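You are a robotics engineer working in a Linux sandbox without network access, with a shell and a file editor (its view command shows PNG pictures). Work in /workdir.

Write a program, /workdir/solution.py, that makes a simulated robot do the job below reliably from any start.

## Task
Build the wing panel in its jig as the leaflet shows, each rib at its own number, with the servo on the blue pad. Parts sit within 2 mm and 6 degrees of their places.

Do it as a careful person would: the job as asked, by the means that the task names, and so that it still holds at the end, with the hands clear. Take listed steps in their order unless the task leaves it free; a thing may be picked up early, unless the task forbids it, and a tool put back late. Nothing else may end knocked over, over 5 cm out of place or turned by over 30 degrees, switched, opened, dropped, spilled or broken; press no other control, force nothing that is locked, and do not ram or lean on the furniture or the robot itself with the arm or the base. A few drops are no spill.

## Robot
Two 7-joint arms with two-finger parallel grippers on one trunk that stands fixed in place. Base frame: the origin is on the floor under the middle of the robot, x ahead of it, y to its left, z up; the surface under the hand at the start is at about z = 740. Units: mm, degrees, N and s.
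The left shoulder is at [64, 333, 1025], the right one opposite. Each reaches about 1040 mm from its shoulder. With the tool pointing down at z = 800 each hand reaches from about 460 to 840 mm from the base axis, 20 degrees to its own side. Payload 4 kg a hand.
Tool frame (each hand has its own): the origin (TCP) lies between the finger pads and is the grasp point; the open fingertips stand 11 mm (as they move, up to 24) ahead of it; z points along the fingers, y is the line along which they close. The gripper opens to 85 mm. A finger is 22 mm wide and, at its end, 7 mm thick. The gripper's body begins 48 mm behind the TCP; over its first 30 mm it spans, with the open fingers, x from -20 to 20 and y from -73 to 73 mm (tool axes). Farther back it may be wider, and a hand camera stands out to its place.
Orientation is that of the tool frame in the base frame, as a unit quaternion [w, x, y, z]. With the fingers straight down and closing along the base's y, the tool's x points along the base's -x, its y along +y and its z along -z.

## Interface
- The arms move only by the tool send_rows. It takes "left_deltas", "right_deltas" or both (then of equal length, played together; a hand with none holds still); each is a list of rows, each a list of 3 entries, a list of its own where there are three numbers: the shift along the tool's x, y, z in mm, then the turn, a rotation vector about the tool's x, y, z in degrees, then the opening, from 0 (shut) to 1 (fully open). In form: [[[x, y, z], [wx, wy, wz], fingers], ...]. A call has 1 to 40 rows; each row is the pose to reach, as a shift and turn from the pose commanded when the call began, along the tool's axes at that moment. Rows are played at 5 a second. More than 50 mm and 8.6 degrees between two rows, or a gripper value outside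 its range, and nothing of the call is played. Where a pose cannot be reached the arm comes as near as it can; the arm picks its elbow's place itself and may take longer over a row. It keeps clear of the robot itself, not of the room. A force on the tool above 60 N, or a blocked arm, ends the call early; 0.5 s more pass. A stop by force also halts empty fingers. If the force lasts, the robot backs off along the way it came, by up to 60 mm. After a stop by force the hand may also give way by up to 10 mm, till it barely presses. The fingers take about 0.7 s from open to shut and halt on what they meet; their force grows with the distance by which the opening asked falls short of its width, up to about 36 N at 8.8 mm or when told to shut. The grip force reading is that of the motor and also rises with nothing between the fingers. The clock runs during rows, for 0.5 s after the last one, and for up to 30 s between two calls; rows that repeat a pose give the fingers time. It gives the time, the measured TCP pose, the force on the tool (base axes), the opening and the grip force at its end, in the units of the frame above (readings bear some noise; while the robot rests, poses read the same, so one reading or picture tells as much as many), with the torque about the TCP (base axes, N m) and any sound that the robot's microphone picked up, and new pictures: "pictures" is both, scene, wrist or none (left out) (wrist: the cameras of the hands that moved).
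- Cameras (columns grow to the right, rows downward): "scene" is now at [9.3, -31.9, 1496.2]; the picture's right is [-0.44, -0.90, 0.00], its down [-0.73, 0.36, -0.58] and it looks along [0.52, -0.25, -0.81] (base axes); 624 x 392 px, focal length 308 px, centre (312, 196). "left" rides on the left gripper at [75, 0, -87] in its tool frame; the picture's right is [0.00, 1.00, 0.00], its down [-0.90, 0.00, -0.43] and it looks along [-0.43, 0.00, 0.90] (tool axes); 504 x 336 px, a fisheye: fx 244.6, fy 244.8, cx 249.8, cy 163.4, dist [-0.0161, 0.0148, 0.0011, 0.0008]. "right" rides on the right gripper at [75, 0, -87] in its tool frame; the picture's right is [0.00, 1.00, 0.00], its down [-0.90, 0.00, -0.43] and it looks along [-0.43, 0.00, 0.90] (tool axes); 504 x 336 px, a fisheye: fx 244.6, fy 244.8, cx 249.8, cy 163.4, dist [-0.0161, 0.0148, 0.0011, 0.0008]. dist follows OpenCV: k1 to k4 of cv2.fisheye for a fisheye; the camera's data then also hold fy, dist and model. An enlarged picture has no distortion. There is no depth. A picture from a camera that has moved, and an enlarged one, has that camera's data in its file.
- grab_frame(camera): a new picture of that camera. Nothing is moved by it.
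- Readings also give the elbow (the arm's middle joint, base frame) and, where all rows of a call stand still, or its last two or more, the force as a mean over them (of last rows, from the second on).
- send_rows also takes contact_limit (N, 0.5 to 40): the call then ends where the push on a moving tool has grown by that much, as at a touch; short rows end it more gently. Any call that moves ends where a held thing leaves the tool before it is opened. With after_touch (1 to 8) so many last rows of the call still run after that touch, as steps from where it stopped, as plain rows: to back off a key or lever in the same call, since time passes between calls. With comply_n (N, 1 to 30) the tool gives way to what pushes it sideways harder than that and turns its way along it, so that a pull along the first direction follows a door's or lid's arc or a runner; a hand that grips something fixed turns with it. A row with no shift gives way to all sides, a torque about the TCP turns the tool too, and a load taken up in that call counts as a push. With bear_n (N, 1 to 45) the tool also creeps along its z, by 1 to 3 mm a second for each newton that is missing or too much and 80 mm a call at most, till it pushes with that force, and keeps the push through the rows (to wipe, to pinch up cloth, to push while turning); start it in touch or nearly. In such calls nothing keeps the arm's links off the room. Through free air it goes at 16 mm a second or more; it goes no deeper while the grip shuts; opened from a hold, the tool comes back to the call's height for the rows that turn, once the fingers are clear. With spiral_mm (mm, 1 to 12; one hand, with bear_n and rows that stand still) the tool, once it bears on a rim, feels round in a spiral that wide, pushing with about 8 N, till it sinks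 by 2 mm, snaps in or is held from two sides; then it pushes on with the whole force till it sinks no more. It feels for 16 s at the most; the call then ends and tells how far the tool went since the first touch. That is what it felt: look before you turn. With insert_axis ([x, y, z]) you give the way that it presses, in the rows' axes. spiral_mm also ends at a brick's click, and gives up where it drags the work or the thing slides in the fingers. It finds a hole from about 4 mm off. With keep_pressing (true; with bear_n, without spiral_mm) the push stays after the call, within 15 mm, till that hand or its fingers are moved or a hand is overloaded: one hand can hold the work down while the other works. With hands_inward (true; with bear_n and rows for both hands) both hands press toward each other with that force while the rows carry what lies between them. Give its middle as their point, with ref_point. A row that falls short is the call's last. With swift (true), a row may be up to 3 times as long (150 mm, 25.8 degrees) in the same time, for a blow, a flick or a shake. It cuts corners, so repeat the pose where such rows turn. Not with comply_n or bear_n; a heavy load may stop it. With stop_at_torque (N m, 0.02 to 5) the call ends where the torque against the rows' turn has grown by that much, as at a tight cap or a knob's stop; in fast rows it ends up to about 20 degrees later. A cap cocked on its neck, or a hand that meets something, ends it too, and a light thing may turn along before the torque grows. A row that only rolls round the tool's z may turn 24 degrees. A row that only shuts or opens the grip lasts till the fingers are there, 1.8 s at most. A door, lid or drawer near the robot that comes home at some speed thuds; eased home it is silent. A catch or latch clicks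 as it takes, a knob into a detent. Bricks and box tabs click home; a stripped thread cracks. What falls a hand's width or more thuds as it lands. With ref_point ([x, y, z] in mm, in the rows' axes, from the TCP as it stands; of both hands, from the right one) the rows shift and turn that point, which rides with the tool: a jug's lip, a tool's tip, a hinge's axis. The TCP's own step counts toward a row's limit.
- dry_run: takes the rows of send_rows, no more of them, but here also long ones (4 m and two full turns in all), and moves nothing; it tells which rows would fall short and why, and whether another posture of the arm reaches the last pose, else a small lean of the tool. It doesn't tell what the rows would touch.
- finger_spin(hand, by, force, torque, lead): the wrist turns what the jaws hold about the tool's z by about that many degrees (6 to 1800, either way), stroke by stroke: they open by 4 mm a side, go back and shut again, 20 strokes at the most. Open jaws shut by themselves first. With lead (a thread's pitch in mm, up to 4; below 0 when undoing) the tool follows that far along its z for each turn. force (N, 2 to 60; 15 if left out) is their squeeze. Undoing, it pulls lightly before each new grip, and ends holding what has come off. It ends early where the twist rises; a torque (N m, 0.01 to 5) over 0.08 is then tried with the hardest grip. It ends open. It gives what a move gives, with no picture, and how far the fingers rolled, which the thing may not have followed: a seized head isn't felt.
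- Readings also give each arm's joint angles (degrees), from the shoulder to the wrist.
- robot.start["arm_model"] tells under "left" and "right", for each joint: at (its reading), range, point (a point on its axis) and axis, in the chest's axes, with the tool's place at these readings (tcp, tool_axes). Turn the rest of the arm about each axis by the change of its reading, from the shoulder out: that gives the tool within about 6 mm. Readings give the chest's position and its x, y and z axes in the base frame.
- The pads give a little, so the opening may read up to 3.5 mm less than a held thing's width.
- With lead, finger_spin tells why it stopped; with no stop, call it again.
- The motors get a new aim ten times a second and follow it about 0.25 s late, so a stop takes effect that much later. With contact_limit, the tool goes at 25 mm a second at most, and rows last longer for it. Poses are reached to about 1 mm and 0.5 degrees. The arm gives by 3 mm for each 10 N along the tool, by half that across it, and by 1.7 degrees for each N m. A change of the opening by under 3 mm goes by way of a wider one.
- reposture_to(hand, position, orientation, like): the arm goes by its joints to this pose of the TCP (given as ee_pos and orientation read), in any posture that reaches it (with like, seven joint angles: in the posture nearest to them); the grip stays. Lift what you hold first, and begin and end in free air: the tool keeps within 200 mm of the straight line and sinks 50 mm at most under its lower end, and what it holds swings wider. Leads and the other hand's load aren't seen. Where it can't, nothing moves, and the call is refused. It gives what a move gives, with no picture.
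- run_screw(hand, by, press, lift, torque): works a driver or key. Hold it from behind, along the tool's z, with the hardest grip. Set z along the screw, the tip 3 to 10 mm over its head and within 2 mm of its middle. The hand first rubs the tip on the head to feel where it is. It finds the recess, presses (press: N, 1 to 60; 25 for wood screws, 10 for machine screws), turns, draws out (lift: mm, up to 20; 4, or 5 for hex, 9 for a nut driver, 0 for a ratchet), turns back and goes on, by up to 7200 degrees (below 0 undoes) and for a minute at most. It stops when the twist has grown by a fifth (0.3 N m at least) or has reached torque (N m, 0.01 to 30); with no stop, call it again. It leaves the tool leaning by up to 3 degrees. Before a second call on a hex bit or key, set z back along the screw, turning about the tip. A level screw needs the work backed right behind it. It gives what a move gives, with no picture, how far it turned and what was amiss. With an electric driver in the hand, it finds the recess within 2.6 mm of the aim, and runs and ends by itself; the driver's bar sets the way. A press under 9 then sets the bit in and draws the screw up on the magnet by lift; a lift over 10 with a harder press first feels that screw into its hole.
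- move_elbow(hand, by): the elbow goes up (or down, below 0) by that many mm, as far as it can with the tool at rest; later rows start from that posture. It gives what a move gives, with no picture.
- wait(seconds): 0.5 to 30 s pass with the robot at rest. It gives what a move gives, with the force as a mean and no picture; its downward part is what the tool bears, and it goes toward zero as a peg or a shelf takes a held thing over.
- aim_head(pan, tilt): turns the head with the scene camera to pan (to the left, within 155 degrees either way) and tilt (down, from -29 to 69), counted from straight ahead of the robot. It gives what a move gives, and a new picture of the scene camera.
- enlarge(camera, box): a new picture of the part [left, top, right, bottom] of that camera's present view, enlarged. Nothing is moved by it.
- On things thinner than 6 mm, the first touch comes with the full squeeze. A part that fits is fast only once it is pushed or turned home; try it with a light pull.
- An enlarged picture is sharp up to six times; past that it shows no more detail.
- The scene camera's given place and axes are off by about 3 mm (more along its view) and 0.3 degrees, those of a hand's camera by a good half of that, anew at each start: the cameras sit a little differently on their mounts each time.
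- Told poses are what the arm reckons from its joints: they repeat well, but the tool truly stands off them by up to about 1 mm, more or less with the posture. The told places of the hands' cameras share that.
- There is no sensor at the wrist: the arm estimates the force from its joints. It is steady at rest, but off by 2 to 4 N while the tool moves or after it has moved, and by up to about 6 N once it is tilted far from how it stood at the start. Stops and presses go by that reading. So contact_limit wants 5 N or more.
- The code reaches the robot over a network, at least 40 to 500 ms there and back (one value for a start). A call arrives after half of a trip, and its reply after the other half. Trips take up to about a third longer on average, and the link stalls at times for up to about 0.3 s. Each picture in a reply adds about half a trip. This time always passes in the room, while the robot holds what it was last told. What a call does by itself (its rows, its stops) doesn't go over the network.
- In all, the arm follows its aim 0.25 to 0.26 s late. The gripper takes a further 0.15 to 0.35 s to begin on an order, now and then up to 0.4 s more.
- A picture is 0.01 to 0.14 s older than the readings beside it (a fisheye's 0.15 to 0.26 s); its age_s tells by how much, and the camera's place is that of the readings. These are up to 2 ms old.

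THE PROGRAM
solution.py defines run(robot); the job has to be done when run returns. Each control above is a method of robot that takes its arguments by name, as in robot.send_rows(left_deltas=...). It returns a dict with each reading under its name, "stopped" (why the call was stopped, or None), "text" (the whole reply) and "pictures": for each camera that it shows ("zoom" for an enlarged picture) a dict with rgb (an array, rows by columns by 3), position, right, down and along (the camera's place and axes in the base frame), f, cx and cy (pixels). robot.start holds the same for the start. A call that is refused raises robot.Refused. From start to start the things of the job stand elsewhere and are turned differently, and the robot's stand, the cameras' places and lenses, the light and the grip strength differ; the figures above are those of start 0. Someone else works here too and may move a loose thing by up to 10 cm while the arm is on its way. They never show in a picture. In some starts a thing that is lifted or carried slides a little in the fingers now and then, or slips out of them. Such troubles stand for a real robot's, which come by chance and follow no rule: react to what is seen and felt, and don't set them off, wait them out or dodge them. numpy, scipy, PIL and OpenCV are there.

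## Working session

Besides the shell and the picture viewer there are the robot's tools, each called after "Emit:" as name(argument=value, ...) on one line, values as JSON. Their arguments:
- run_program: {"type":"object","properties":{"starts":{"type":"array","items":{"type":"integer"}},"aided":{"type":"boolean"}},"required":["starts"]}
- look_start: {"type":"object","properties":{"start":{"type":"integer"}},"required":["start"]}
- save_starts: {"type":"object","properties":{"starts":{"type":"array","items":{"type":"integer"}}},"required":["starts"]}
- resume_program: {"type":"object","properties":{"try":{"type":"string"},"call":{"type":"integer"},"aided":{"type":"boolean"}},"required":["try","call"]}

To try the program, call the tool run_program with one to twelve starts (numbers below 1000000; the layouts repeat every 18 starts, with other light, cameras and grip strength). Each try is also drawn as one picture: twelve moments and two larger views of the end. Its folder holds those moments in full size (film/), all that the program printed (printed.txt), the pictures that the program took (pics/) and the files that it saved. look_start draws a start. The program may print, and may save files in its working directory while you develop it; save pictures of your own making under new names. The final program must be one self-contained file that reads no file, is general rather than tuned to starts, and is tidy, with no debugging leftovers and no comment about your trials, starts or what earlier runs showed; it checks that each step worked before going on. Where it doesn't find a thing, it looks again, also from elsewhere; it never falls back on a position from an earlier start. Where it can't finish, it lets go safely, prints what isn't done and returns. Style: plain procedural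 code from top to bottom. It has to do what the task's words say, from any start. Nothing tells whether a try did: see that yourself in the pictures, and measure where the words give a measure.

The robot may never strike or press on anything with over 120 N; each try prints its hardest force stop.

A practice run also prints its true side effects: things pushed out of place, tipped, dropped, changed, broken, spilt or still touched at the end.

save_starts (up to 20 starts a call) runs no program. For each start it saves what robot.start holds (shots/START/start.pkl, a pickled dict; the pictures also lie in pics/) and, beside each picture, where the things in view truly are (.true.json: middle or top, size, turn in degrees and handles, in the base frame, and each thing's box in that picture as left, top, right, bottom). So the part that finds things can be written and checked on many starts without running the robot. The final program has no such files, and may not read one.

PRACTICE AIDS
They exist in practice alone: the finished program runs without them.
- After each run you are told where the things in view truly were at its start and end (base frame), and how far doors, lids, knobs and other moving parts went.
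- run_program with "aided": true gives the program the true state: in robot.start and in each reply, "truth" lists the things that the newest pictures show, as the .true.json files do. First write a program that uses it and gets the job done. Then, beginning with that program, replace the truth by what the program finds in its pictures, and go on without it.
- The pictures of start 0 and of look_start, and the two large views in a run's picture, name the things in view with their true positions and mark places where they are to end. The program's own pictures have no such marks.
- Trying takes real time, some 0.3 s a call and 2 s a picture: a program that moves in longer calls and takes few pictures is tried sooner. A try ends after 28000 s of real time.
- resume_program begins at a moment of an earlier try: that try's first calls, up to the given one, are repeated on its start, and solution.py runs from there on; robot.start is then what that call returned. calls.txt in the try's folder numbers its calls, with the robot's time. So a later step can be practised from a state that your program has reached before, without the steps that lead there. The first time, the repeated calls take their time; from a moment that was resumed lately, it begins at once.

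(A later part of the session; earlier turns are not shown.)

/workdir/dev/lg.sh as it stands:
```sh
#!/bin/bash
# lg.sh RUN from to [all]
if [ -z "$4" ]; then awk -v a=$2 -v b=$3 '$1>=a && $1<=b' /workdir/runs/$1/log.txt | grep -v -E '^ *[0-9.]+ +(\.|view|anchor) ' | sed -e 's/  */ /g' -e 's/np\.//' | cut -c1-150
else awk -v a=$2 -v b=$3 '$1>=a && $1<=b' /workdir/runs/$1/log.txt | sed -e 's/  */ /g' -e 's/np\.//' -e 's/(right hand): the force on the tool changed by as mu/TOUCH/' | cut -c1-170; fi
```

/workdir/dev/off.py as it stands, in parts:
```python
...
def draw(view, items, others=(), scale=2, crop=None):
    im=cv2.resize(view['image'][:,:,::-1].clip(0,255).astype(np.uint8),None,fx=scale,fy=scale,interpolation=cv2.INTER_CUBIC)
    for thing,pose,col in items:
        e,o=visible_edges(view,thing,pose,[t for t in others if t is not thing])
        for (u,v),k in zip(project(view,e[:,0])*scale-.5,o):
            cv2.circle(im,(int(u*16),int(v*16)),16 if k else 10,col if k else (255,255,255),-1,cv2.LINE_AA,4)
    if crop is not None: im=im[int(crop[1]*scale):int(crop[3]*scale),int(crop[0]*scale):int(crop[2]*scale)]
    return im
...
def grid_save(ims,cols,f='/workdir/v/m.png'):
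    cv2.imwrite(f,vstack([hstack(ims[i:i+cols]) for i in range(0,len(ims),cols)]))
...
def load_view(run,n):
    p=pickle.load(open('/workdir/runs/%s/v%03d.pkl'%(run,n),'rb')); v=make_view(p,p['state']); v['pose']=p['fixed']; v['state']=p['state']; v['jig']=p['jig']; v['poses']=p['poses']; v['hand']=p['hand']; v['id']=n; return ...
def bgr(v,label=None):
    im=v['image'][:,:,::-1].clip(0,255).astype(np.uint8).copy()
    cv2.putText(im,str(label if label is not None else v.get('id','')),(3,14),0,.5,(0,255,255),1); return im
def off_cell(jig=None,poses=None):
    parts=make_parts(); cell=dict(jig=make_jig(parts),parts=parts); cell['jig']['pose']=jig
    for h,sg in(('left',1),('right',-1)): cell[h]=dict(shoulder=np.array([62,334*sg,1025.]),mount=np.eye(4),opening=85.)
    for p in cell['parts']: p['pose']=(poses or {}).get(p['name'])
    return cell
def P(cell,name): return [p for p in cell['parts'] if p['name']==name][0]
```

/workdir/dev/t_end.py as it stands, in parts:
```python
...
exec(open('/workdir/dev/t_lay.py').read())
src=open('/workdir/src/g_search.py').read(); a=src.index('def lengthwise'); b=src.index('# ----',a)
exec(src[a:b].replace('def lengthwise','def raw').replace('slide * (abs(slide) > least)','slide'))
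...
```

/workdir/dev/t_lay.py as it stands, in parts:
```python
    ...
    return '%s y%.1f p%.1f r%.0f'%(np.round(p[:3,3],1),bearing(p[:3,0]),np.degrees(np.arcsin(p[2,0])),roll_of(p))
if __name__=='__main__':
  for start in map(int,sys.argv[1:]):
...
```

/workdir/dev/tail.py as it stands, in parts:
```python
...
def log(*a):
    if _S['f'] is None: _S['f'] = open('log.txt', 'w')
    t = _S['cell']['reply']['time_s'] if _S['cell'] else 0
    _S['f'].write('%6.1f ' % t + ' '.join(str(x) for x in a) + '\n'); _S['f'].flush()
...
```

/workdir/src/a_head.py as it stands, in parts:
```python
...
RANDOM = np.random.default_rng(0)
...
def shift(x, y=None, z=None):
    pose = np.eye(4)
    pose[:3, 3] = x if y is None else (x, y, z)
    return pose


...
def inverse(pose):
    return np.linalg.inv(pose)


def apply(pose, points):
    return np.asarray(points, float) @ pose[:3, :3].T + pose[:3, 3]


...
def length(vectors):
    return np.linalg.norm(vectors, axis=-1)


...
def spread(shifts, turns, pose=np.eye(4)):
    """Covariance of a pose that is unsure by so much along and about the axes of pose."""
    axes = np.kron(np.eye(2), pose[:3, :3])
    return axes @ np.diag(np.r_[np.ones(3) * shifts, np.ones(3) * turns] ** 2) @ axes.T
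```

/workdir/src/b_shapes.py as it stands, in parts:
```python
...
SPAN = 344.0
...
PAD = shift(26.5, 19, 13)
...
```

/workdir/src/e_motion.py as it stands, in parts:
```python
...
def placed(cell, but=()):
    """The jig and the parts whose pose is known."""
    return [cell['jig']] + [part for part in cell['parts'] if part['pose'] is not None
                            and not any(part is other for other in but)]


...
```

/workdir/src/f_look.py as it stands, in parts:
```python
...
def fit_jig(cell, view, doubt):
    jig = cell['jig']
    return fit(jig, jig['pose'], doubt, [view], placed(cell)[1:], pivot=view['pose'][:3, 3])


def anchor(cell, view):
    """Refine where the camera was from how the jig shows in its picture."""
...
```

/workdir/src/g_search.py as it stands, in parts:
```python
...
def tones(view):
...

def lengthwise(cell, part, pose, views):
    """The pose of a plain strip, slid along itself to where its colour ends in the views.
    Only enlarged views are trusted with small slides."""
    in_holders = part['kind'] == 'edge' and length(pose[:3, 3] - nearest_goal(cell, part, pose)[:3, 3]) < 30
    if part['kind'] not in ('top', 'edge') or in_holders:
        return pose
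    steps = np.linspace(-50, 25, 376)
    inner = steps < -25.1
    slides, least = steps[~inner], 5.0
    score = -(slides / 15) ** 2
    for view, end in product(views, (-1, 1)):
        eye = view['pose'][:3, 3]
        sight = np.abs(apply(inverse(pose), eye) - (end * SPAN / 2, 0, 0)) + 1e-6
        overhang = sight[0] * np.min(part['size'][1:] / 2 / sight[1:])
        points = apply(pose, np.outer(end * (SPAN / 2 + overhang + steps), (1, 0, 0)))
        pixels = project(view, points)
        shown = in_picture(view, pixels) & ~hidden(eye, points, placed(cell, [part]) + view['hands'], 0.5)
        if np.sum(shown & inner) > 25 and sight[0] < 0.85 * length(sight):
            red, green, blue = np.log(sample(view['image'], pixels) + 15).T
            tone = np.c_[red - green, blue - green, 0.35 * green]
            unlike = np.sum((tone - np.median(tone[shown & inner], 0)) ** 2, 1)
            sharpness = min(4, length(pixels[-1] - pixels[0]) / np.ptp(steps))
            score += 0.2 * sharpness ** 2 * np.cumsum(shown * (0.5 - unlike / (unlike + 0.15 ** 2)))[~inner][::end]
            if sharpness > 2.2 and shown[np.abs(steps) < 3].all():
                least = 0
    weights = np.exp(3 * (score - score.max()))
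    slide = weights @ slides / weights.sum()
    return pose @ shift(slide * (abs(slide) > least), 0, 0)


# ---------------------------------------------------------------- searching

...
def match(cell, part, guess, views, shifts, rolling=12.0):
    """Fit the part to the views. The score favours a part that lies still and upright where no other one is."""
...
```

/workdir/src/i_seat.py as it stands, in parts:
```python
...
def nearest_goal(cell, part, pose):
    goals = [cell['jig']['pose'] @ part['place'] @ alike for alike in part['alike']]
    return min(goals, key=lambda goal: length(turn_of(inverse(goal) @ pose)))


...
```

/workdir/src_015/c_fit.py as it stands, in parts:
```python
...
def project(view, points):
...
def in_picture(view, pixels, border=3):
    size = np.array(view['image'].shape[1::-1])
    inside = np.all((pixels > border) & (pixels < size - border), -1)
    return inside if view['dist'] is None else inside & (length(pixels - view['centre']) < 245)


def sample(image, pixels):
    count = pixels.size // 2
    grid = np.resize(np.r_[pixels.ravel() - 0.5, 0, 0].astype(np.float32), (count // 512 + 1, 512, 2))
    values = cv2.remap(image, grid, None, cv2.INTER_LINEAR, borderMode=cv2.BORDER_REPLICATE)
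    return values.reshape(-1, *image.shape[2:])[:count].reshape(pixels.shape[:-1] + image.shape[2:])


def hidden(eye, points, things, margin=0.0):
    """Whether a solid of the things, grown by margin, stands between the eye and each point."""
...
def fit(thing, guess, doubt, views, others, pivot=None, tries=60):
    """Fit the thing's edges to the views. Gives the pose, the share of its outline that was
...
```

```bash
cd /workdir; grep -n "===== servo" runs/016_start47/log.txt | head -1; dev/lg.sh 016_start47 1130 2300 | grep -v " S$\|ends\|jig now\|confirm \(rib\|dark\|red\|lead\|trail\|carbon\|front\|rear\)" | cut -c1-140 | head -90
```

```text
856:1056.5 ===== servo
1144.6 identify [23.7 20.9 27.9] y89.3 p6.9 r-1 -> servo 0.45 0.50/0.80 [27.3 20.4 25.8] y88.9 p2.6 r6
1165.0 identify [26.6 20.6 24.6] y88.5 p4.0 r3 -> servo 0.49 0.54/0.74 [26.2 20.1 23. ] y86.4 p7.7 r8
1185.6 identify [26.5 20.4 24.2] y87.5 p6.4 r4 -> servo 0.47 0.52/0.68 [27.3 19.9 22.3] y89.1 p1.6 r15
1206.5 identify [27.4 20.5 25.2] y86.5 p8.0 r6 -> servo 0.54 0.59/0.71 [28.8 19.8 19.6] y88.9 p4.4 r-3
1206.5 SEARCHED servo True [28.8 19.8 19.6] y88.9 p4.4 r-3
1206.5 ===== rib 4
1222.3 grasp rib 4 ('cost 1.6 open 15.0 w 3.0', False, array([37. , -0. , -6.1]), 'h-1 s6')
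1242.6 held 0.85 119 err [ 0.29 -0.61 32.23 -0.16 -0.06 -0.29] tip [36.7 0.5 -5.8] chg 1.0
1245.0 held 0.79 119 err [ 0.6 0.46 15.89 -0.2 -0.03 -0.32] tip [36.6 0.4 -5.9] chg 0.3
1249.3 held 0.80 100 err [-0.32 -0.08 0.05 -0.28 1.16 0.21] tip [36.2 0.4 -5.6] chg 1.6
1249.3 LOWER rib 4 True
1253.2 SEAT rib 4 True [-0.01 0.05 0.02 -0.88 1.24 0.06] False
1253.2 ===== rib 4
1264.8 grasp rib 4 ('cost 1.9 open 15.1 w 3.0', False, array([42. , -0. , -7.1]), 'h-0 s2')
1286.2 held 0.84 118 err [ 0.07 -0.6 32.51 -0.2 -0.41 0.01] tip [42. 0.4 -6.7] chg 1.1
1288.5 held 0.80 118 err [ 0.22 -0.4 15.13 -0.16 -0.38 -0.04] tip [42.3 0.4 -7. ] chg 0.4
1292.6 held 0.78 101 err [ 0.22 0.35 -0.28 0.16 0.14 -0.07] tip [41.9 0.3 -6.8] chg 0.5
1292.6 LOWER rib 4 True
1296.5 SEAT rib 4 True [ 0.16 0.27 -0.45 -0.38 -0.07 -0.21] True
1296.5 ===== servo
1304.8 confirm servo True 0.64/1.00 106 [26.4 19.2 18. ] y90.0 p4.0 r-4 
1304.8 grasp servo ('cost 3.7 open 28.9 w 16.2', False, array([-0. , -0. , 0.1]), 'h90 s4')
1319.8 SETBACK in take the fingers missed it
1319.8 INSPECT
1339.0 INSPECTED unseated ['servo', 'carbon spar', 'front stringer'] lost ['servo']
1339.0 SEARCH servo [26.4 19.2 18. ] y90.0 p4.0 r-4
1376.5 identify [25.9 14.3 22.9] y89.6 p0.7 r1 -> servo 0.52 0.57/0.92 [26.5 19.2 23.8] y-90.4 p-3.1 r-5
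1396.4 identify [26.5 19.5 23.9] y88.6 p4.2 r5 -> servo 0.59 0.64/0.94 [29. 19.3 19.3] y89.6 p2.6 r-1
1396.4 SEARCHED servo True [29. 19.3 19.3] y89.6 p2.6 r-1
1396.4 ===== servo
1408.0 ===== carbon spar
1415.9 grasp carbon spar ('cost 0.9 open 17.0 w 5.0', False, array([19. , -0. , -3.6]), 'h-0 s0')
1439.6 held 0.79 168 err [ 1.13 0.43 16.68 0.2 -0.32 -0.36] tip [18.6 0.4 -4. ] chg 1.5
1442.0 held 0.83 160 err [ 0.79 -0.75 9.07 -0.04 -0.23 -0. ] tip [19. -0.1 -4.3] chg 1.2
1444.2 held 0.82 160 err [ 0.77 -0.56 9.14 -0.08 -0.3 -0.03] tip [18.8 -0.1 -4.2] chg 0.3
1446.9 held 0.86 158 err [ 0.52 -0.71 5.07 -0.67 0.18 0.07] tip [19.2 -0. -4.1] chg 1.4
1446.9 LOWER carbon spar False
1450.4 held 0.83 160 err [-0.31 0.13 8.26 0.39 -0.12 -0.47] tip [19. 0.1 -4.2] chg 0.7
1452.5 held 0.86 160 err [-0.17 0.04 8.22 0.24 -0.16 -0.05] tip [19.1 0.1 -4.1] chg 0.5
1456.0 held 0.86 150 err [ 0.42 -1.28 0.56 -0.37 -0.18 -0.07] tip [20. 0. -3.7] chg 1.2
1456.0 LOWER carbon spar True
1460.1 SEAT carbon spar True [ 0.47 -0.71 0.06 -0.1 0.03 0.11] True
1460.1 ===== front stringer
1478.8 grasp front stringer ('cost 1.1 open 12.0 w 4.0', True, array([-19. , -2.1, 0. ]), 'h24 s0')
1504.6 held 0.82 172 err [-0.08 -2.32 16.25 -0.13 -0.04 -0.61] tip [-21.6 -1.8 0.3] chg 3.0
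1506.9 held 0.84 173 err [-0.07 -0.67 8.25 -0.08 0.07 0.24] tip [-21.3 -1.7 0.5] chg 0.5
1509.7 held 0.87 151 err [-0.82 -0.93 0.23 -0.48 0.48 -0.19] tip [-21.7 -1.8 0.3] chg 1.7
1509.7 LOWER front stringer True
1513.8 SEAT front stringer True [ 0.58 -0.57 0.41 -0.02 2.55 0.02] True
1513.8 ===== rear stringer
1530.3 grasp rear stringer ('cost 1.1 open 16.0 w 4.0', True, array([19. , 0. , -2.1]), 'h25 s0')
1558.7 held 0.82 169 err [-0.14 -1.9 16.82 -0.26 -0.19 -0.45] tip [20.6 0.2 -2.1] chg 2.0
1561.1 held 0.85 169 err [0.16 0.37 8.16 0.03 0.11 0.07] tip [20.4 -0. -2.4] chg 0.4
1564.5 held 0.83 153 err [ 0.37 0.5 0.78 -0.23 -0.06 0.04] tip [19.5 0.1 -2.4] chg 1.3
1564.5 LOWER rear stringer True
1569.2 SEAT rear stringer True [ 0.58 1.34 0.12 0.05 -2.45 0.11] True
1574.0 INSPECT
1593.3 confirm servo True 0.62/0.84 133 [30.7 19.2 17.4] y90.1 p0.6 r-8 
1593.3 INSPECTED unseated ['servo'] lost []
1593.3 ===== servo
1601.4 confirm servo True 0.70/0.94 96 [30.9 19.4 17.9] y90.3 p1.3 r-9 
1605.9 grasp rear stringer ('cost 1.8 open 12.0 w 4.0', False, array([-19. , -0. , -3.1]), 'h90 s4')
1630.9 PUTASIDE rear stringer [ 20. -328. -4.] y0.0 p-0.0 r0
1630.9 ===== servo
1637.0 confirm servo True 0.65/1.00 116 [31. 19.4 18.8] y90.0 p1.7 r-9 
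1637.0 grasp servo ('cost 2.8 open 20.8 w 16.2', False, array([ 0. , -0. , -0.5]), 'h-90 s9')
1651.4 SETBACK in take the fingers missed it
1651.4 INSPECT
1670.2 INSPECTED unseated ['servo', 'rear stringer'] lost ['servo']
1670.2 SEARCH servo [31. 19.4 18.8] y90.0 p1.7 r-9
1707.5 identify [26.6 19.9 28.9] y89.3 p9.2 r8 -> servo 0.48 0.53/0.80 [30.5 19.5 21.5] y88.9 p2.9 r-0
1727.1 identify [26.6 19.4 31.4] y89.0 p0.0 r6 -> servo 0.43 0.51/0.50 [30.6 23.5 33.1] y-89.9 p0.7 r-18
1747.0 identify [28.4 20.1 29. ] y89.3 p2.3 r16 -> servo 0.57 0.62/0.69 [26.8 19.6 24.3] y89.4 p2.4 r4
1766.8 identify [28.5 21.4 27.6] y87.2 p-1.2 r4 -> servo 0.61 0.66/0.79 [29.4 19.4 19.4] y-90.9 p-2.4 r0
1766.8 SEARCHED servo True [29.4 19.4 19.4] y-90.9 p-2.4 r0
1766.8 ===== servo
1776.9 confirm servo True 0.57/0.96 97 [31.9 19.8 17.4] y-89.9 p0.8 r1 
1776.9 grasp servo ('cost 2.9 open 20.8 w 16.2', False, array([ 0.1, 0. , -0.5]), 'h90 s11')
1792.9 SETBACK in take the fingers missed it
1792.9 INSPECT
1813.2 INSPECTED unseated ['servo', 'rear stringer'] lost ['servo']
1813.2 SEARCH servo [31.9 19.8 17.4] y-89.9 p0.8 r1
1850.6 identify [27. 15.8 28. ] y90.5 p-12.6 r8 -> servo 0.42 0.47/0.72 [27.5 18.7 31.3] y89.0 p-1.6 r11
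1870.8 identify [26.7 19.8 30.8] y89.5 p4.6 r8 -> servo 0.50 0.55/0.75 [26.5 19.1 31.9] y89.3 p1.4 r6
1890.6 identify [26.5 19.7 31.4] y90.5 p3.3 r6 -> servo 0.52 0.57/0.78 [26.4 19. 32. ] y89.4 p0.5 r6
1910.8 identify [26.4 23.3 31.7] y89.9 p-0.6 r6 -> servo 0.41 0.46/0.76 [26.3 22. 32. ] y84.1 p-2.8 r6
1910.8 SEARCHED servo True [26.4 19. 32. ] y89.4 p0.5 r6
1910.8 ===== servo
1922.9 confirm servo True 0.56/0.98 94 [25.5 19.6 29.6] y88.7 p1.4 r4 
1922.9 grasp servo ('cost 1.1 open 24.2 w 16.2', False, array([-0. , 0. , -0.5]), 'h-92 s4')
```

```bash
cd /workdir; dev/lg.sh 016_start47 1056 1112 all | cut -c1-150 | grep -v "confirm" | tail -42 | head -34; awk '$1>=1110 && $1<=1146' runs/016_start47/log.txt | grep view | tr '\n' ' '
```

```text
1056.5 . r 6 [ 29. -151.9 93.7] h0 s0 res [ 0.2 0.5 -0.6 -0. -0. -0. ] F [2.1, 2.3, -0.7] gap 8.1 
1056.5 view 257 right 
1056.5 view 258 left zoom
1056.5 SEAT rib 9 True [ 0.34 0.84 -0.27 -0.61 -0.06 -0.07] True
1056.5 ===== servo
1061.1 . l 17 [ -4.6 759.7 313.1] h-90 s50 res [-1.2 -0.8 1.8 0.1 -0.1 0. ] F [-1.9, -3.9, -0.8] gap 85.2 
1064.6 . r 14 [-129.3 82.5 90.6] h90 s0 res [ 0.7 0.6 -0. 0. 0.2 -0.2] F [3.3, 0.9, 0.8] gap 85.2 
1064.6 view 259 right 
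1067.4 . r 8 [-129. 26.1 95. ] h90 s40 res [ 0.3 0.3 0.3 -0.2 -0.1 -0.5] F [2.5, 1.6, -0.4] gap 85.2 
1068.6 . r 3 [-129. 26.1 57.1] h90 s40 res [ 0.2 0.8 -0.5 0.1 0.4 0.1] F [0.0, 0.3, 1.9] gap 85.2 
1068.6 view 260 right 
1068.6 grasp servo ('cost 0.4 open 28.3 w 16.2', False, array([-0. , 0. , -0.5]), 'h-0 s1')
1070.3 . r 3 [-129. 26.3 95. ] h90 s40 res [ 0.3 0.2 -0.2 -0. 0.2 -0. ] F [0.3, -0.7, -1.1] gap 85.2 
1074.8 . r 19 [-130.2 99.9 95. ] h0 s1 res [ 0.1 -0. 0.3 -0.1 -0.1 -0.1] F [1.1, 0.7, 1.3] gap 27.9 
1076.0 . r 3 [-130.2 99.9 64.6] h0 s1 res [-0.2 0.3 -0.3 -0.1 -0. -0.1] F [0.9, 1.9, 0.7] gap 27.9 
1076.0 view 261 right 
1077.7 . r 4 [-130. 99.3 43.6] h0 s1 res [ 0.4 -0.2 -0.1 -0.1 -0. -0.1] F [2.4, 1.0, 2.5] gap 27.9 
1080.8 . r 12 [-129.8 99.3 19.6] h0 s1 res [-0.4 -0.2 -0.3 -0.1 -0. -0.1] F [2.5, 0.7, 1.9] gap 27.9 
1082.8 . r 4 [-129.9 99.3 19.5] h0 s1 res [-0.3 -0.1 0.1 -0.1 -0. -0.1] F [3.2, 0.8, 3.0] gap 17.2 
1084.9 . r 7 [-130. 99.3 72.1] h0 s1 res [ 0.3 0.1 0.3 -0.1 -0. -0.1] F [2.9, -0.6, -0.6] gap 17.2 
1087.8 . r 14 [26.5 19. 72. ] h90 s0 res [-23.7 12.3 -0.3 0.2 -0. -14.3] F [1.9, -0.2, 1.6] gap 0.0 row 12 (right hand): the held thing left the tool;
1087.8 SETBACK in check_hold it slipped out of the fingers
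1087.8 INSPECT
1089.0 . r 3 [ 2.7 31.2 95. ] h76 s0 res [-1. 0.9 0.4 0. 0. -0.1] F [2.0, 1.0, 1.2] gap 0.0 
1092.3 . r 13 [ 14.7 0. 149.3] h-0 s12 res [-0.4 1. -0. 0.2 0.3 -0.1] F [0.5, 2.4, -0.6] gap 85.2 
1092.3 view 262 right 
1095.6 . r 10 [-54.4 48.1 106.1] h-30 s40 res [-0.4 -0.2 0.2 -0.1 -0. 0.1] F [1.6, 0.6, 2.5] gap 85.2 
1095.6 view 263 right 
1099.7 . r 16 [ 30.1 -26.6 139. ] h-90 s10 res [-0.2 -0.2 -0. 0.1 0.1 0.1] F [0.7, 1.4, 1.7] gap 85.2 
1099.7 view 264 right 
1103.6 . r 15 [ 30.2 -0. 141.4] h0 s0 res [-0.3 -0.1 0.2 0. -0.1 -0.3] F [0.8, 1.1, 1.4] gap 85.2 
1103.6 view 265 right 
1107.5 . r 15 [ 29.8 26.6 139. ] h90 s10 res [-0.1 0.7 0.4 -0.1 -0.2 -0.1] F [2.9, 0.3, 1.3] gap 85.2 
1107.5 view 266 right 
1112.7    view 267 right  1121.7    view 268 right  1125.6    view 269 right  1129.5    view 270 right  1137.5    view 271 right  1137.5    view 272 right zoom 1144.6    view 273 right  1144.6    view 274 right zoom 
```

```bash
cd /workdir; python3 - <<'E'
exec(open('/workdir/dev/off.py').read())
run='016_start47'
ims=[bgr(load_view(run,n)) for n in (272,274)]
cell=off_cell(); s=P(cell,'servo')
v=load_view(run,274)
import re
L=[l for l in open('/workdir/runs/%s/log.txt'%run) if 'view' in l and 'zoom' in l and 'right' in l and 1880<float(l.split()[0])<1911]
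ims+=[bgr(load_view(run,int(l.split()[2]))) for l in L[-2:]]
grid_save([cv2.resize(i,(400,400)) for i in ims],4)
E
```

```text
(no output)
```

View /workdir/v/m.png

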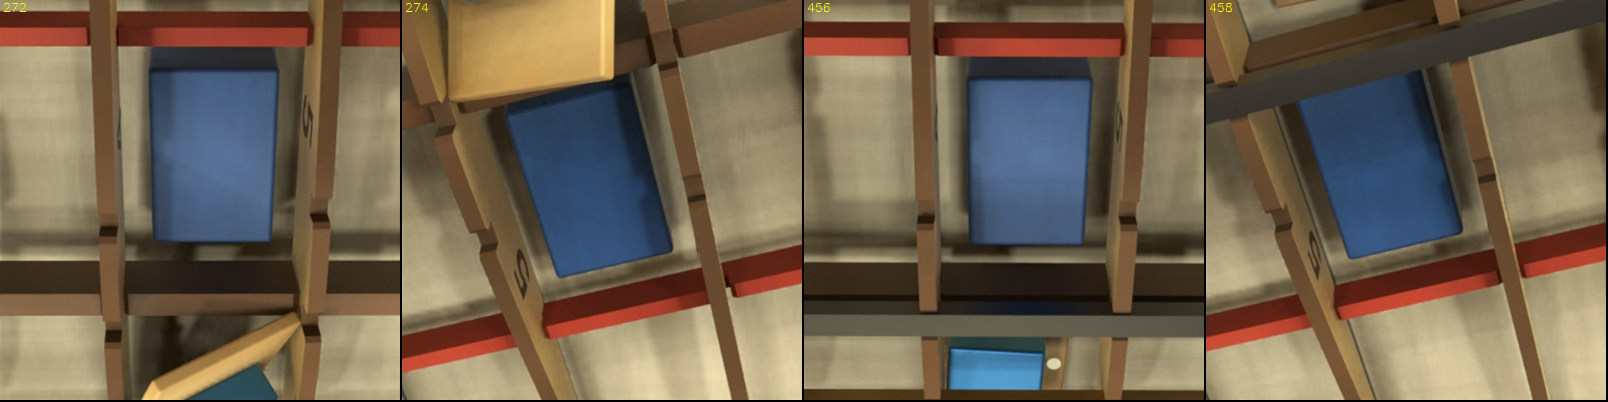

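```bash
cd /workdir; python3 - <<'E'
exec(open('/workdir/dev/off.py').read())
run='016_start47'
ims=[]
cell=off_cell(); s=P(cell,'servo')
for n in (259,260,263,264,265,266,271,273,455,457):
    v=load_view(run,n); c=apply(v['jig'],(-130,100,-4) if n<261 else (-5,19,20)); u=project(v,c).astype(int)
    im=bgr(v); pad=cv2.copyMakeBorder(im,60,60,60,60,0); im=cv2.resize(pad[u[1]:u[1]+120,u[0]:u[0]+120],None,fx=2.6,fy=2.6,interpolation=cv2.INTER_CUBIC)
    cv2.putText(im,str(n),(3,14),0,.5,(0,255,255),1); ims.append(im)
grid_save(ims,5)
# tones of the servo's top, its tray and of the pad
for run in sorted(glob.glob('/workdir/runs/01[56]_start*')):
    run=run.split('/')[-1]; L=open('/workdir/runs/%s/log.txt'%run).read().split('\n'); last=[]
    for l in L:
        w=l.split()
        if len(w)>2 and w[1]=='view': last.append(int(w[2]))
        if len(w)>2 and w[1]=='grasp' and w[2]=='servo':
            v=load_view(run,last[-2]); T=v['poses']['servo']
            if tones(v) is None: break
            f=lambda v,p:np.median(sample(tones(v),project(v,p)),0)
            v2=load_view(run,1)
            print(run,'body',f(v,apply(T,[(x,y,6) for x in(-6,0,6) for y in(-4,0,4)])),'tray',f(v,apply(T,[(x,y,-3) for x in(-12,0,12) for y in(-20,20)])),'pad',f(v2,apply(v['jig']@PAD,[(x,y,0) for x in(-9,0,9) for y in(-5,0,5)])))
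            break
E
```

```text
015_start19 body [-0.3   0.64  0.59] tray [ 0.55 -0.11  0.61] pad [0.03 0.66 0.34]
015_start22 body [-0.24  0.6  -0.43] tray [ 0.62 -0.18  0.34] pad [0.02 0.66 0.17]
015_start25 body [-0.28  0.56  0.49] tray [ 0.51 -0.11  0.43] pad [0.04 0.62 0.46]
015_start26 body [-0.28  0.7   0.06] tray [ 0.59 -0.17  0.53] pad [-0.06  0.68  0.37]
015_start28 body [-0.27  0.59  0.07] tray [ 0.51 -0.11  0.45] pad [0.02 0.62 0.33]
015_start29 body [-0.26  0.67 -0.19] tray [ 0.59 -0.17  0.47] pad [0.02 0.63 0.33]
015_start35 body [-0.33  0.69  0.11] tray [ 0.56 -0.18  0.44] pad [0.02 0.66 0.32]
016_start37 body [-0.27  0.75  0.03] tray [ 0.66 -0.15  0.65] pad [-0.06  0.68  0.34]
016_start40 body [-0.28  0.64 -0.28] tray [ 0.57 -0.2   0.36] pad [0.01 0.68 0.19]
016_start43 body [-0.33  0.63  0.54] tray [ 0.54 -0.15  0.49] pad [0.01 0.68 0.43]
016_start44 body [-0.29  0.71  0.08] tray [ 0.58 -0.17  0.58] pad [-0.06  0.7   0.34]
016_start46 body [-0.27  0.59  0.22] tray [ 0.51 -0.1   0.39] pad [-0.    0.66  0.28]
016_start47 body [-0.26  0.71 -0.03] tray [ 0.58 -0.15  0.58] pad [0.02 0.64 0.37]
016_start48 body [-0.21  0.69 -0.16] tray [ 0.64 -0.15  0.6 ] pad [0.02 0.66 0.3 ]
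016_start50 body [-0.32  0.69  0.15] tray [ 0.54 -0.16  0.45] pad [0.05 0.61 0.44]
016_start53 body [-0.34  0.7   0.2 ] tray [ 0.54 -0.19  0.48] pad [0.02 0.65 0.33]
```

View /workdir/v/m.png

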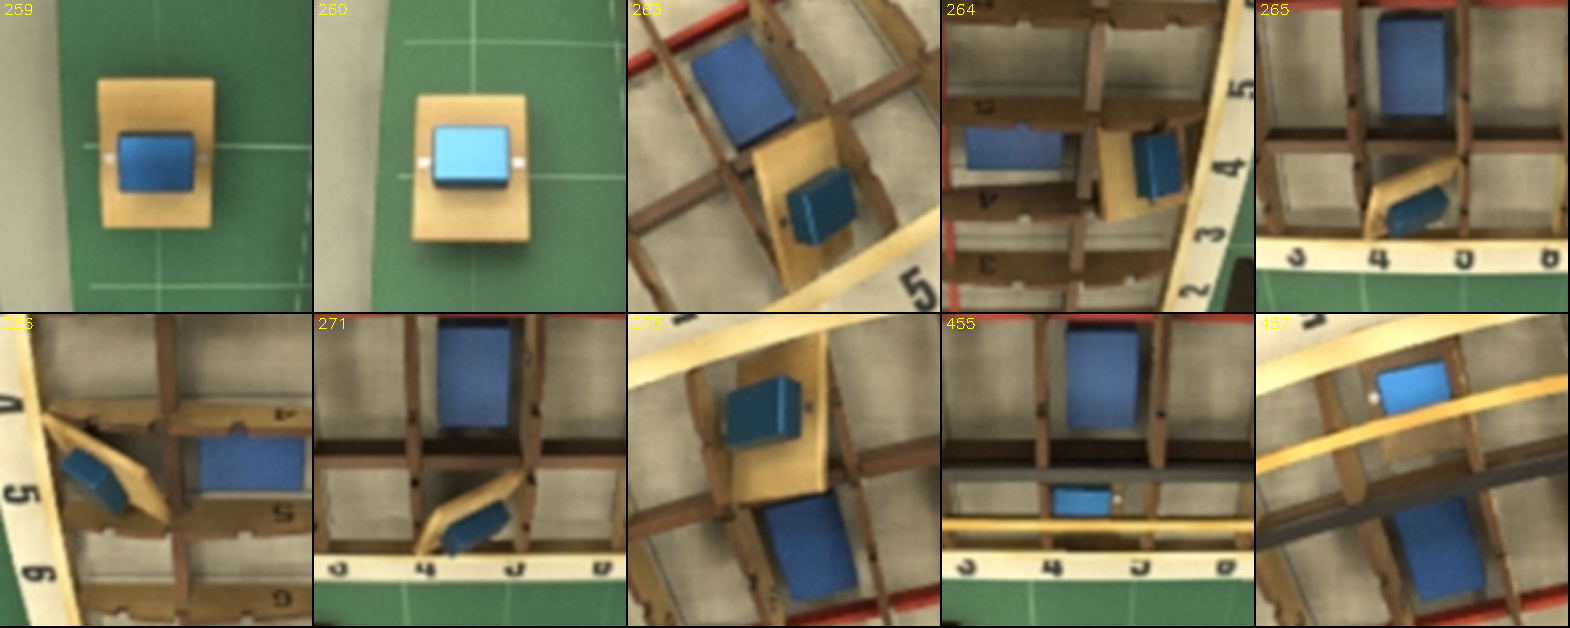

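```bash
cd /workdir; cat > dev/t_endv.py <<'E'
exec(open('/workdir/dev/off.py').read())
def seat_views(run):
    out={}; vs=[]
    for l in open('/workdir/runs/%s/log.txt'%run):
        w=l.split()
        if len(w)>2 and w[1]=='view': vs.append(int(w[2]))
        if len(w)>4 and w[1]=='SEAT' and w[2] in('carbon','front','rear') and w[4]=='True': out[' '.join(w[2:4])]=vs[-3:]
    return out
if __name__=='__main__':
  ims=[]
  for run in sys.argv[1:]:
    for name,ns in seat_views(run).items():
        v=[load_view(run,n) for n in ns]; cell=off_cell(v[0]['jig'],v[0]['poses']); p=P(cell,name)
        f=fit_jig(cell,v[2],spread(1.2,0.2)); v=[anchor(cell,x) for x in v]
        pose=match(cell,p,p['pose'],v,(1,1,1),3.0)['pose']; pose=lengthwise(cell,p,pose,v)
        im=draw(v[2],[(p,pose,(0,0,255)),(cell['jig'],cell['jig']['pose'],(255,0,0))],placed(cell),scale=1)
        im=cv2.resize(im,(500,500)); cv2.putText(im,'%s %s %.2f %d y%.1f'%(run[4:],name[:4],f['share'],f['count'],apply(inverse(cell['jig']['pose']),pose[:3,3])[1]),(3,14),0,.5,(255,0,255),1); ims.append(im)
  grid_save(ims,3)
E
python3 dev/t_endv.py 016_start46 016_start40
```

```text
(no output)
```

View /workdir/v/m.png

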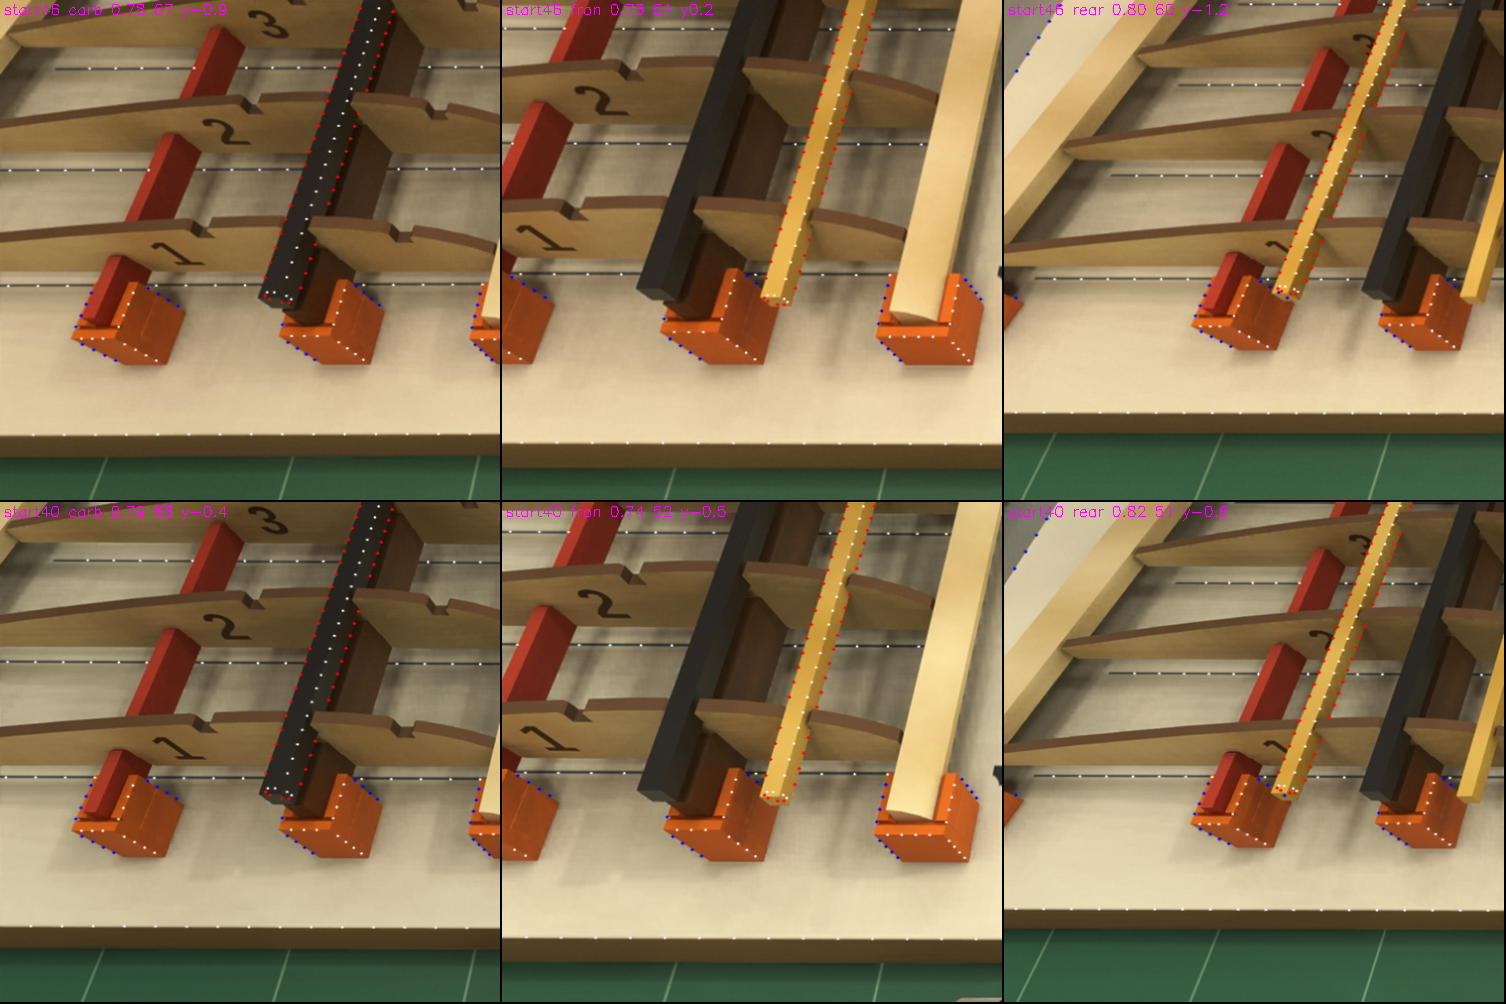

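```bash
cd /workdir; python3 - <<'E'
s=open('/workdir/src/g_search.py').read()
a=s.index('def lengthwise'); b=s.index('# ----',a)
s=s[:a]+'''def lengthwise(cell, part, pose, views):
    """The pose of a plain strip, slid along itself to where its colour ends in the views,
    and then to where the edges of an end show, if one is seen enlarged."""
    in_holders = part['kind'] == 'edge' and length(pose[:3, 3] - nearest_goal(cell, part, pose)[:3, 3]) < 30
    if part['kind'] not in ('top', 'edge') or in_holders:
        return pose
    others, steps = placed(cell, [part]), np.linspace(-50, 25, 376)
    inner = steps < -25.1
    slides, sharp = steps[~inner], []
    score = -(slides / 15) ** 2
    for view, end in product(views, (-1, 1)):
        eye = view['pose'][:3, 3]
        sight = (end * SPAN / 2, 0, 0) - apply(inverse(pose), eye)
        overhang = max(0, end * sight[0]) / np.max(np.abs(sight[1:]) * 2 / part['size'][1:])
        points = apply(pose, np.outer(end * (SPAN / 2 + overhang + steps), (1, 0, 0)))
        pixels = project(view, points)
        shown = in_picture(view, pixels) & ~hidden(eye, points, others + view['hands'], 0.5)
        if np.sum(shown & inner) > 25 and abs(sight[0]) < 0.85 * length(sight):
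            red, green, blue = np.log(sample(view['image'], pixels) + 15).T
            tone = np.c_[red - green, blue - green, 0.35 * green]
            unlike = np.sum((tone - np.median(tone[shown & inner], 0)) ** 2, 1)
            sharpness = min(4, length(pixels[-1] - pixels[0]) / np.ptp(steps))
            score += 0.2 * sharpness ** 2 * np.cumsum(shown * (0.5 - unlike / (unlike + 0.15 ** 2)))[~inner][::end]
            sharp += [view] * int(sharpness > 2.2 and shown[np.abs(steps) < 3].all())
    weights = np.exp(3 * (score - score.max()))
    slide = weights @ slides / weights.sum()
    pose = pose @ shift(slide * (abs(slide) > (2.5 if sharp else 5)), 0, 0)
    return fit(part, pose, spread((2.5, 0.1, 0.1), 0.02, pose), sharp, others)['pose'] if sharp else pose


'''+s[b:]
open('/workdir/src/g_search.py','w').write(s)
E
cat > dev/t_end2.py <<'E'
import sys; args=sys.argv[1:]; __name__='x'
exec(open('/workdir/dev/t_endv.py').read())
TR={44:(1,2,1),46:(1,1,2),48:(2,2,1),50:(1,0,0),53:(2,2,1),43:(1,2,2),40:(2,1,2),37:(1,2,1)}
E=[]
for st,tr in TR.items():
    run='016_start%d'%st; out=[]
    for (name,ns),t in zip(sorted(seat_views(run).items()),tr):
        v=[load_view(run,n) for n in ns]; cell=off_cell(v[0]['jig'],v[0]['poses']); p=P(cell,name); v=[anchor(cell,x) for x in v]
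        pose=match(cell,p,p['pose'],v,(1,1,1),3.0)['pose']
        r=[apply(inverse(cell['jig']['pose']),lengthwise(cell,p,pose@shift(d,0,0),v)[:3,3])[1] for d in (0,-2,2,-5,5,-12,12)]
        E.append(r[0]-t); out.append('%s %d: '%(name[:2],t)+' '.join('%.1f'%x for x in r))
    print(st,' | '.join(out))
print(np.mean(E),np.std(E))
E
python3 dev/t_end2.py
```

```text
44 ca 1: 0.7 0.7 0.7 0.7 0.7 0.7 0.7 | fr 2: 1.9 1.9 1.9 1.9 1.9 1.9 1.9 | re 1: 0.7 0.7 0.7 0.7 0.7 0.7 0.7
46 ca 1: 0.6 0.6 0.6 0.6 0.6 0.6 0.6 | fr 1: 0.7 0.7 0.7 0.7 0.7 0.7 0.7 | re 2: 0.7 0.8 0.8 0.8 0.8 0.8 0.8
48 ca 2: 1.0 1.0 1.0 1.0 1.0 1.0 1.0 | fr 2: 1.3 1.3 1.3 1.3 1.3 1.3 1.3 | re 1: 0.7 0.7 0.7 0.7 0.7 0.7 0.7
50 ca 1: 0.6 0.6 0.6 0.6 0.6 0.6 0.6 | fr 0: 0.1 0.1 0.1 0.1 0.1 0.1 0.1 | re 0: -0.4 -0.4 -0.4 -0.4 -0.4 -0.4 -0.4
53 ca 2: 0.8 0.9 0.8 0.8 0.8 0.8 0.8 | fr 2: 1.8 1.8 1.8 1.8 1.8 1.8 1.8 | re 1: 0.9 0.9 0.9 0.9 0.9 0.9 0.9
43 ca 1: 0.0 0.0 0.0 0.0 0.0 0.0 0.0 | fr 2: 1.8 1.8 1.8 1.8 1.8 1.8 1.8 | re 2: 1.3 1.3 1.3 1.3 1.3 1.3 1.3
40 ca 2: 1.1 1.1 1.1 1.1 1.1 1.1 1.1 | fr 1: 0.6 0.6 0.6 0.6 0.6 0.6 0.6 | re 2: 1.6 1.6 1.6 1.6 1.6 1.6 1.6
37 ca 1: 0.3 0.3 0.3 0.3 0.3 0.3 0.3 | fr 2: 1.7 1.7 1.7 1.7 1.7 1.7 1.7 | re 1: 0.6 0.6 0.6 0.6 0.6 0.6 0.6
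-0.4932129646503043 0.3483800991174475
```

```bash
cd /workdir; python3 - <<'E'
exec(open('/workdir/dev/off.py').read())
# scatter of tones: pad pixels (early views) against servo pixels (views before its grasp)
im=np.full((500,1000,3),255,np.uint8); 
def put(t,col):
    for r,b,l in t:
        cv2.circle(im,(int(300+r*300),int(480-b*450)),1,col,-1); cv2.circle(im,(int(800+r*300),int(250-l*170)),1,col,-1)
for run in sorted(glob.glob('/workdir/runs/01[56]_start*')):
    run=run.split('/')[-1]; L=open('/workdir/runs/%s/log.txt'%run).read().split('\n'); last=[]
    for l in L:
        w=l.split()
        if len(w)>2 and w[1]=='view': last.append(int(w[2]))
        if len(w)>2 and w[1]=='grasp' and w[2]=='servo':
            for n in [2,3,4]+last[-2:]+([263,264,265,266,271,273] if run=='016_start47' else []):
                v=load_view(run,n)
                if tones(v) is None: continue
                items=[(apply(v['jig']@PAD,(0,0,-3)),20,(0,0,255))] if n<5 else [(v['poses']['servo'][:3,3],13,(255,0,0))] if n in last[-2:] else [(apply(v['jig'],(-25,19,25)),14,(0,160,0)),(apply(v['jig']@PAD,(0,0,-3)),17,(255,0,255))]
                for c,r,col in items:
                    t=sample(tones(v),project(v,c+RANDOM.uniform(-r,r,(60 if n<200 or n in last[-2:] else 300,3))*(1,1,.5))); put(t[t[:,1]>0.3],col)
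            break
for r in(-.8,-.6,-.4,-.2,0,.2,.4):
    for o in(300,800): cv2.line(im,(int(o+r*300),0),(int(o+r*300),500),(180,180,180)); cv2.putText(im,str(r),(int(o+r*300),12),0,.4,(0,0,0))
for b in(.2,.4,.6,.8,1): cv2.putText(im,'b%.1f'%b,(0,int(480-b*450)),0,.4,(0,0,0))
for b in(-1,-.5,0,.5,1): cv2.putText(im,'l%.1f'%b,(500,int(250-b*170)),0,.4,(0,0,0))
cv2.imwrite('/workdir/v/m.png',im)
E
```

```text
(no output)
```

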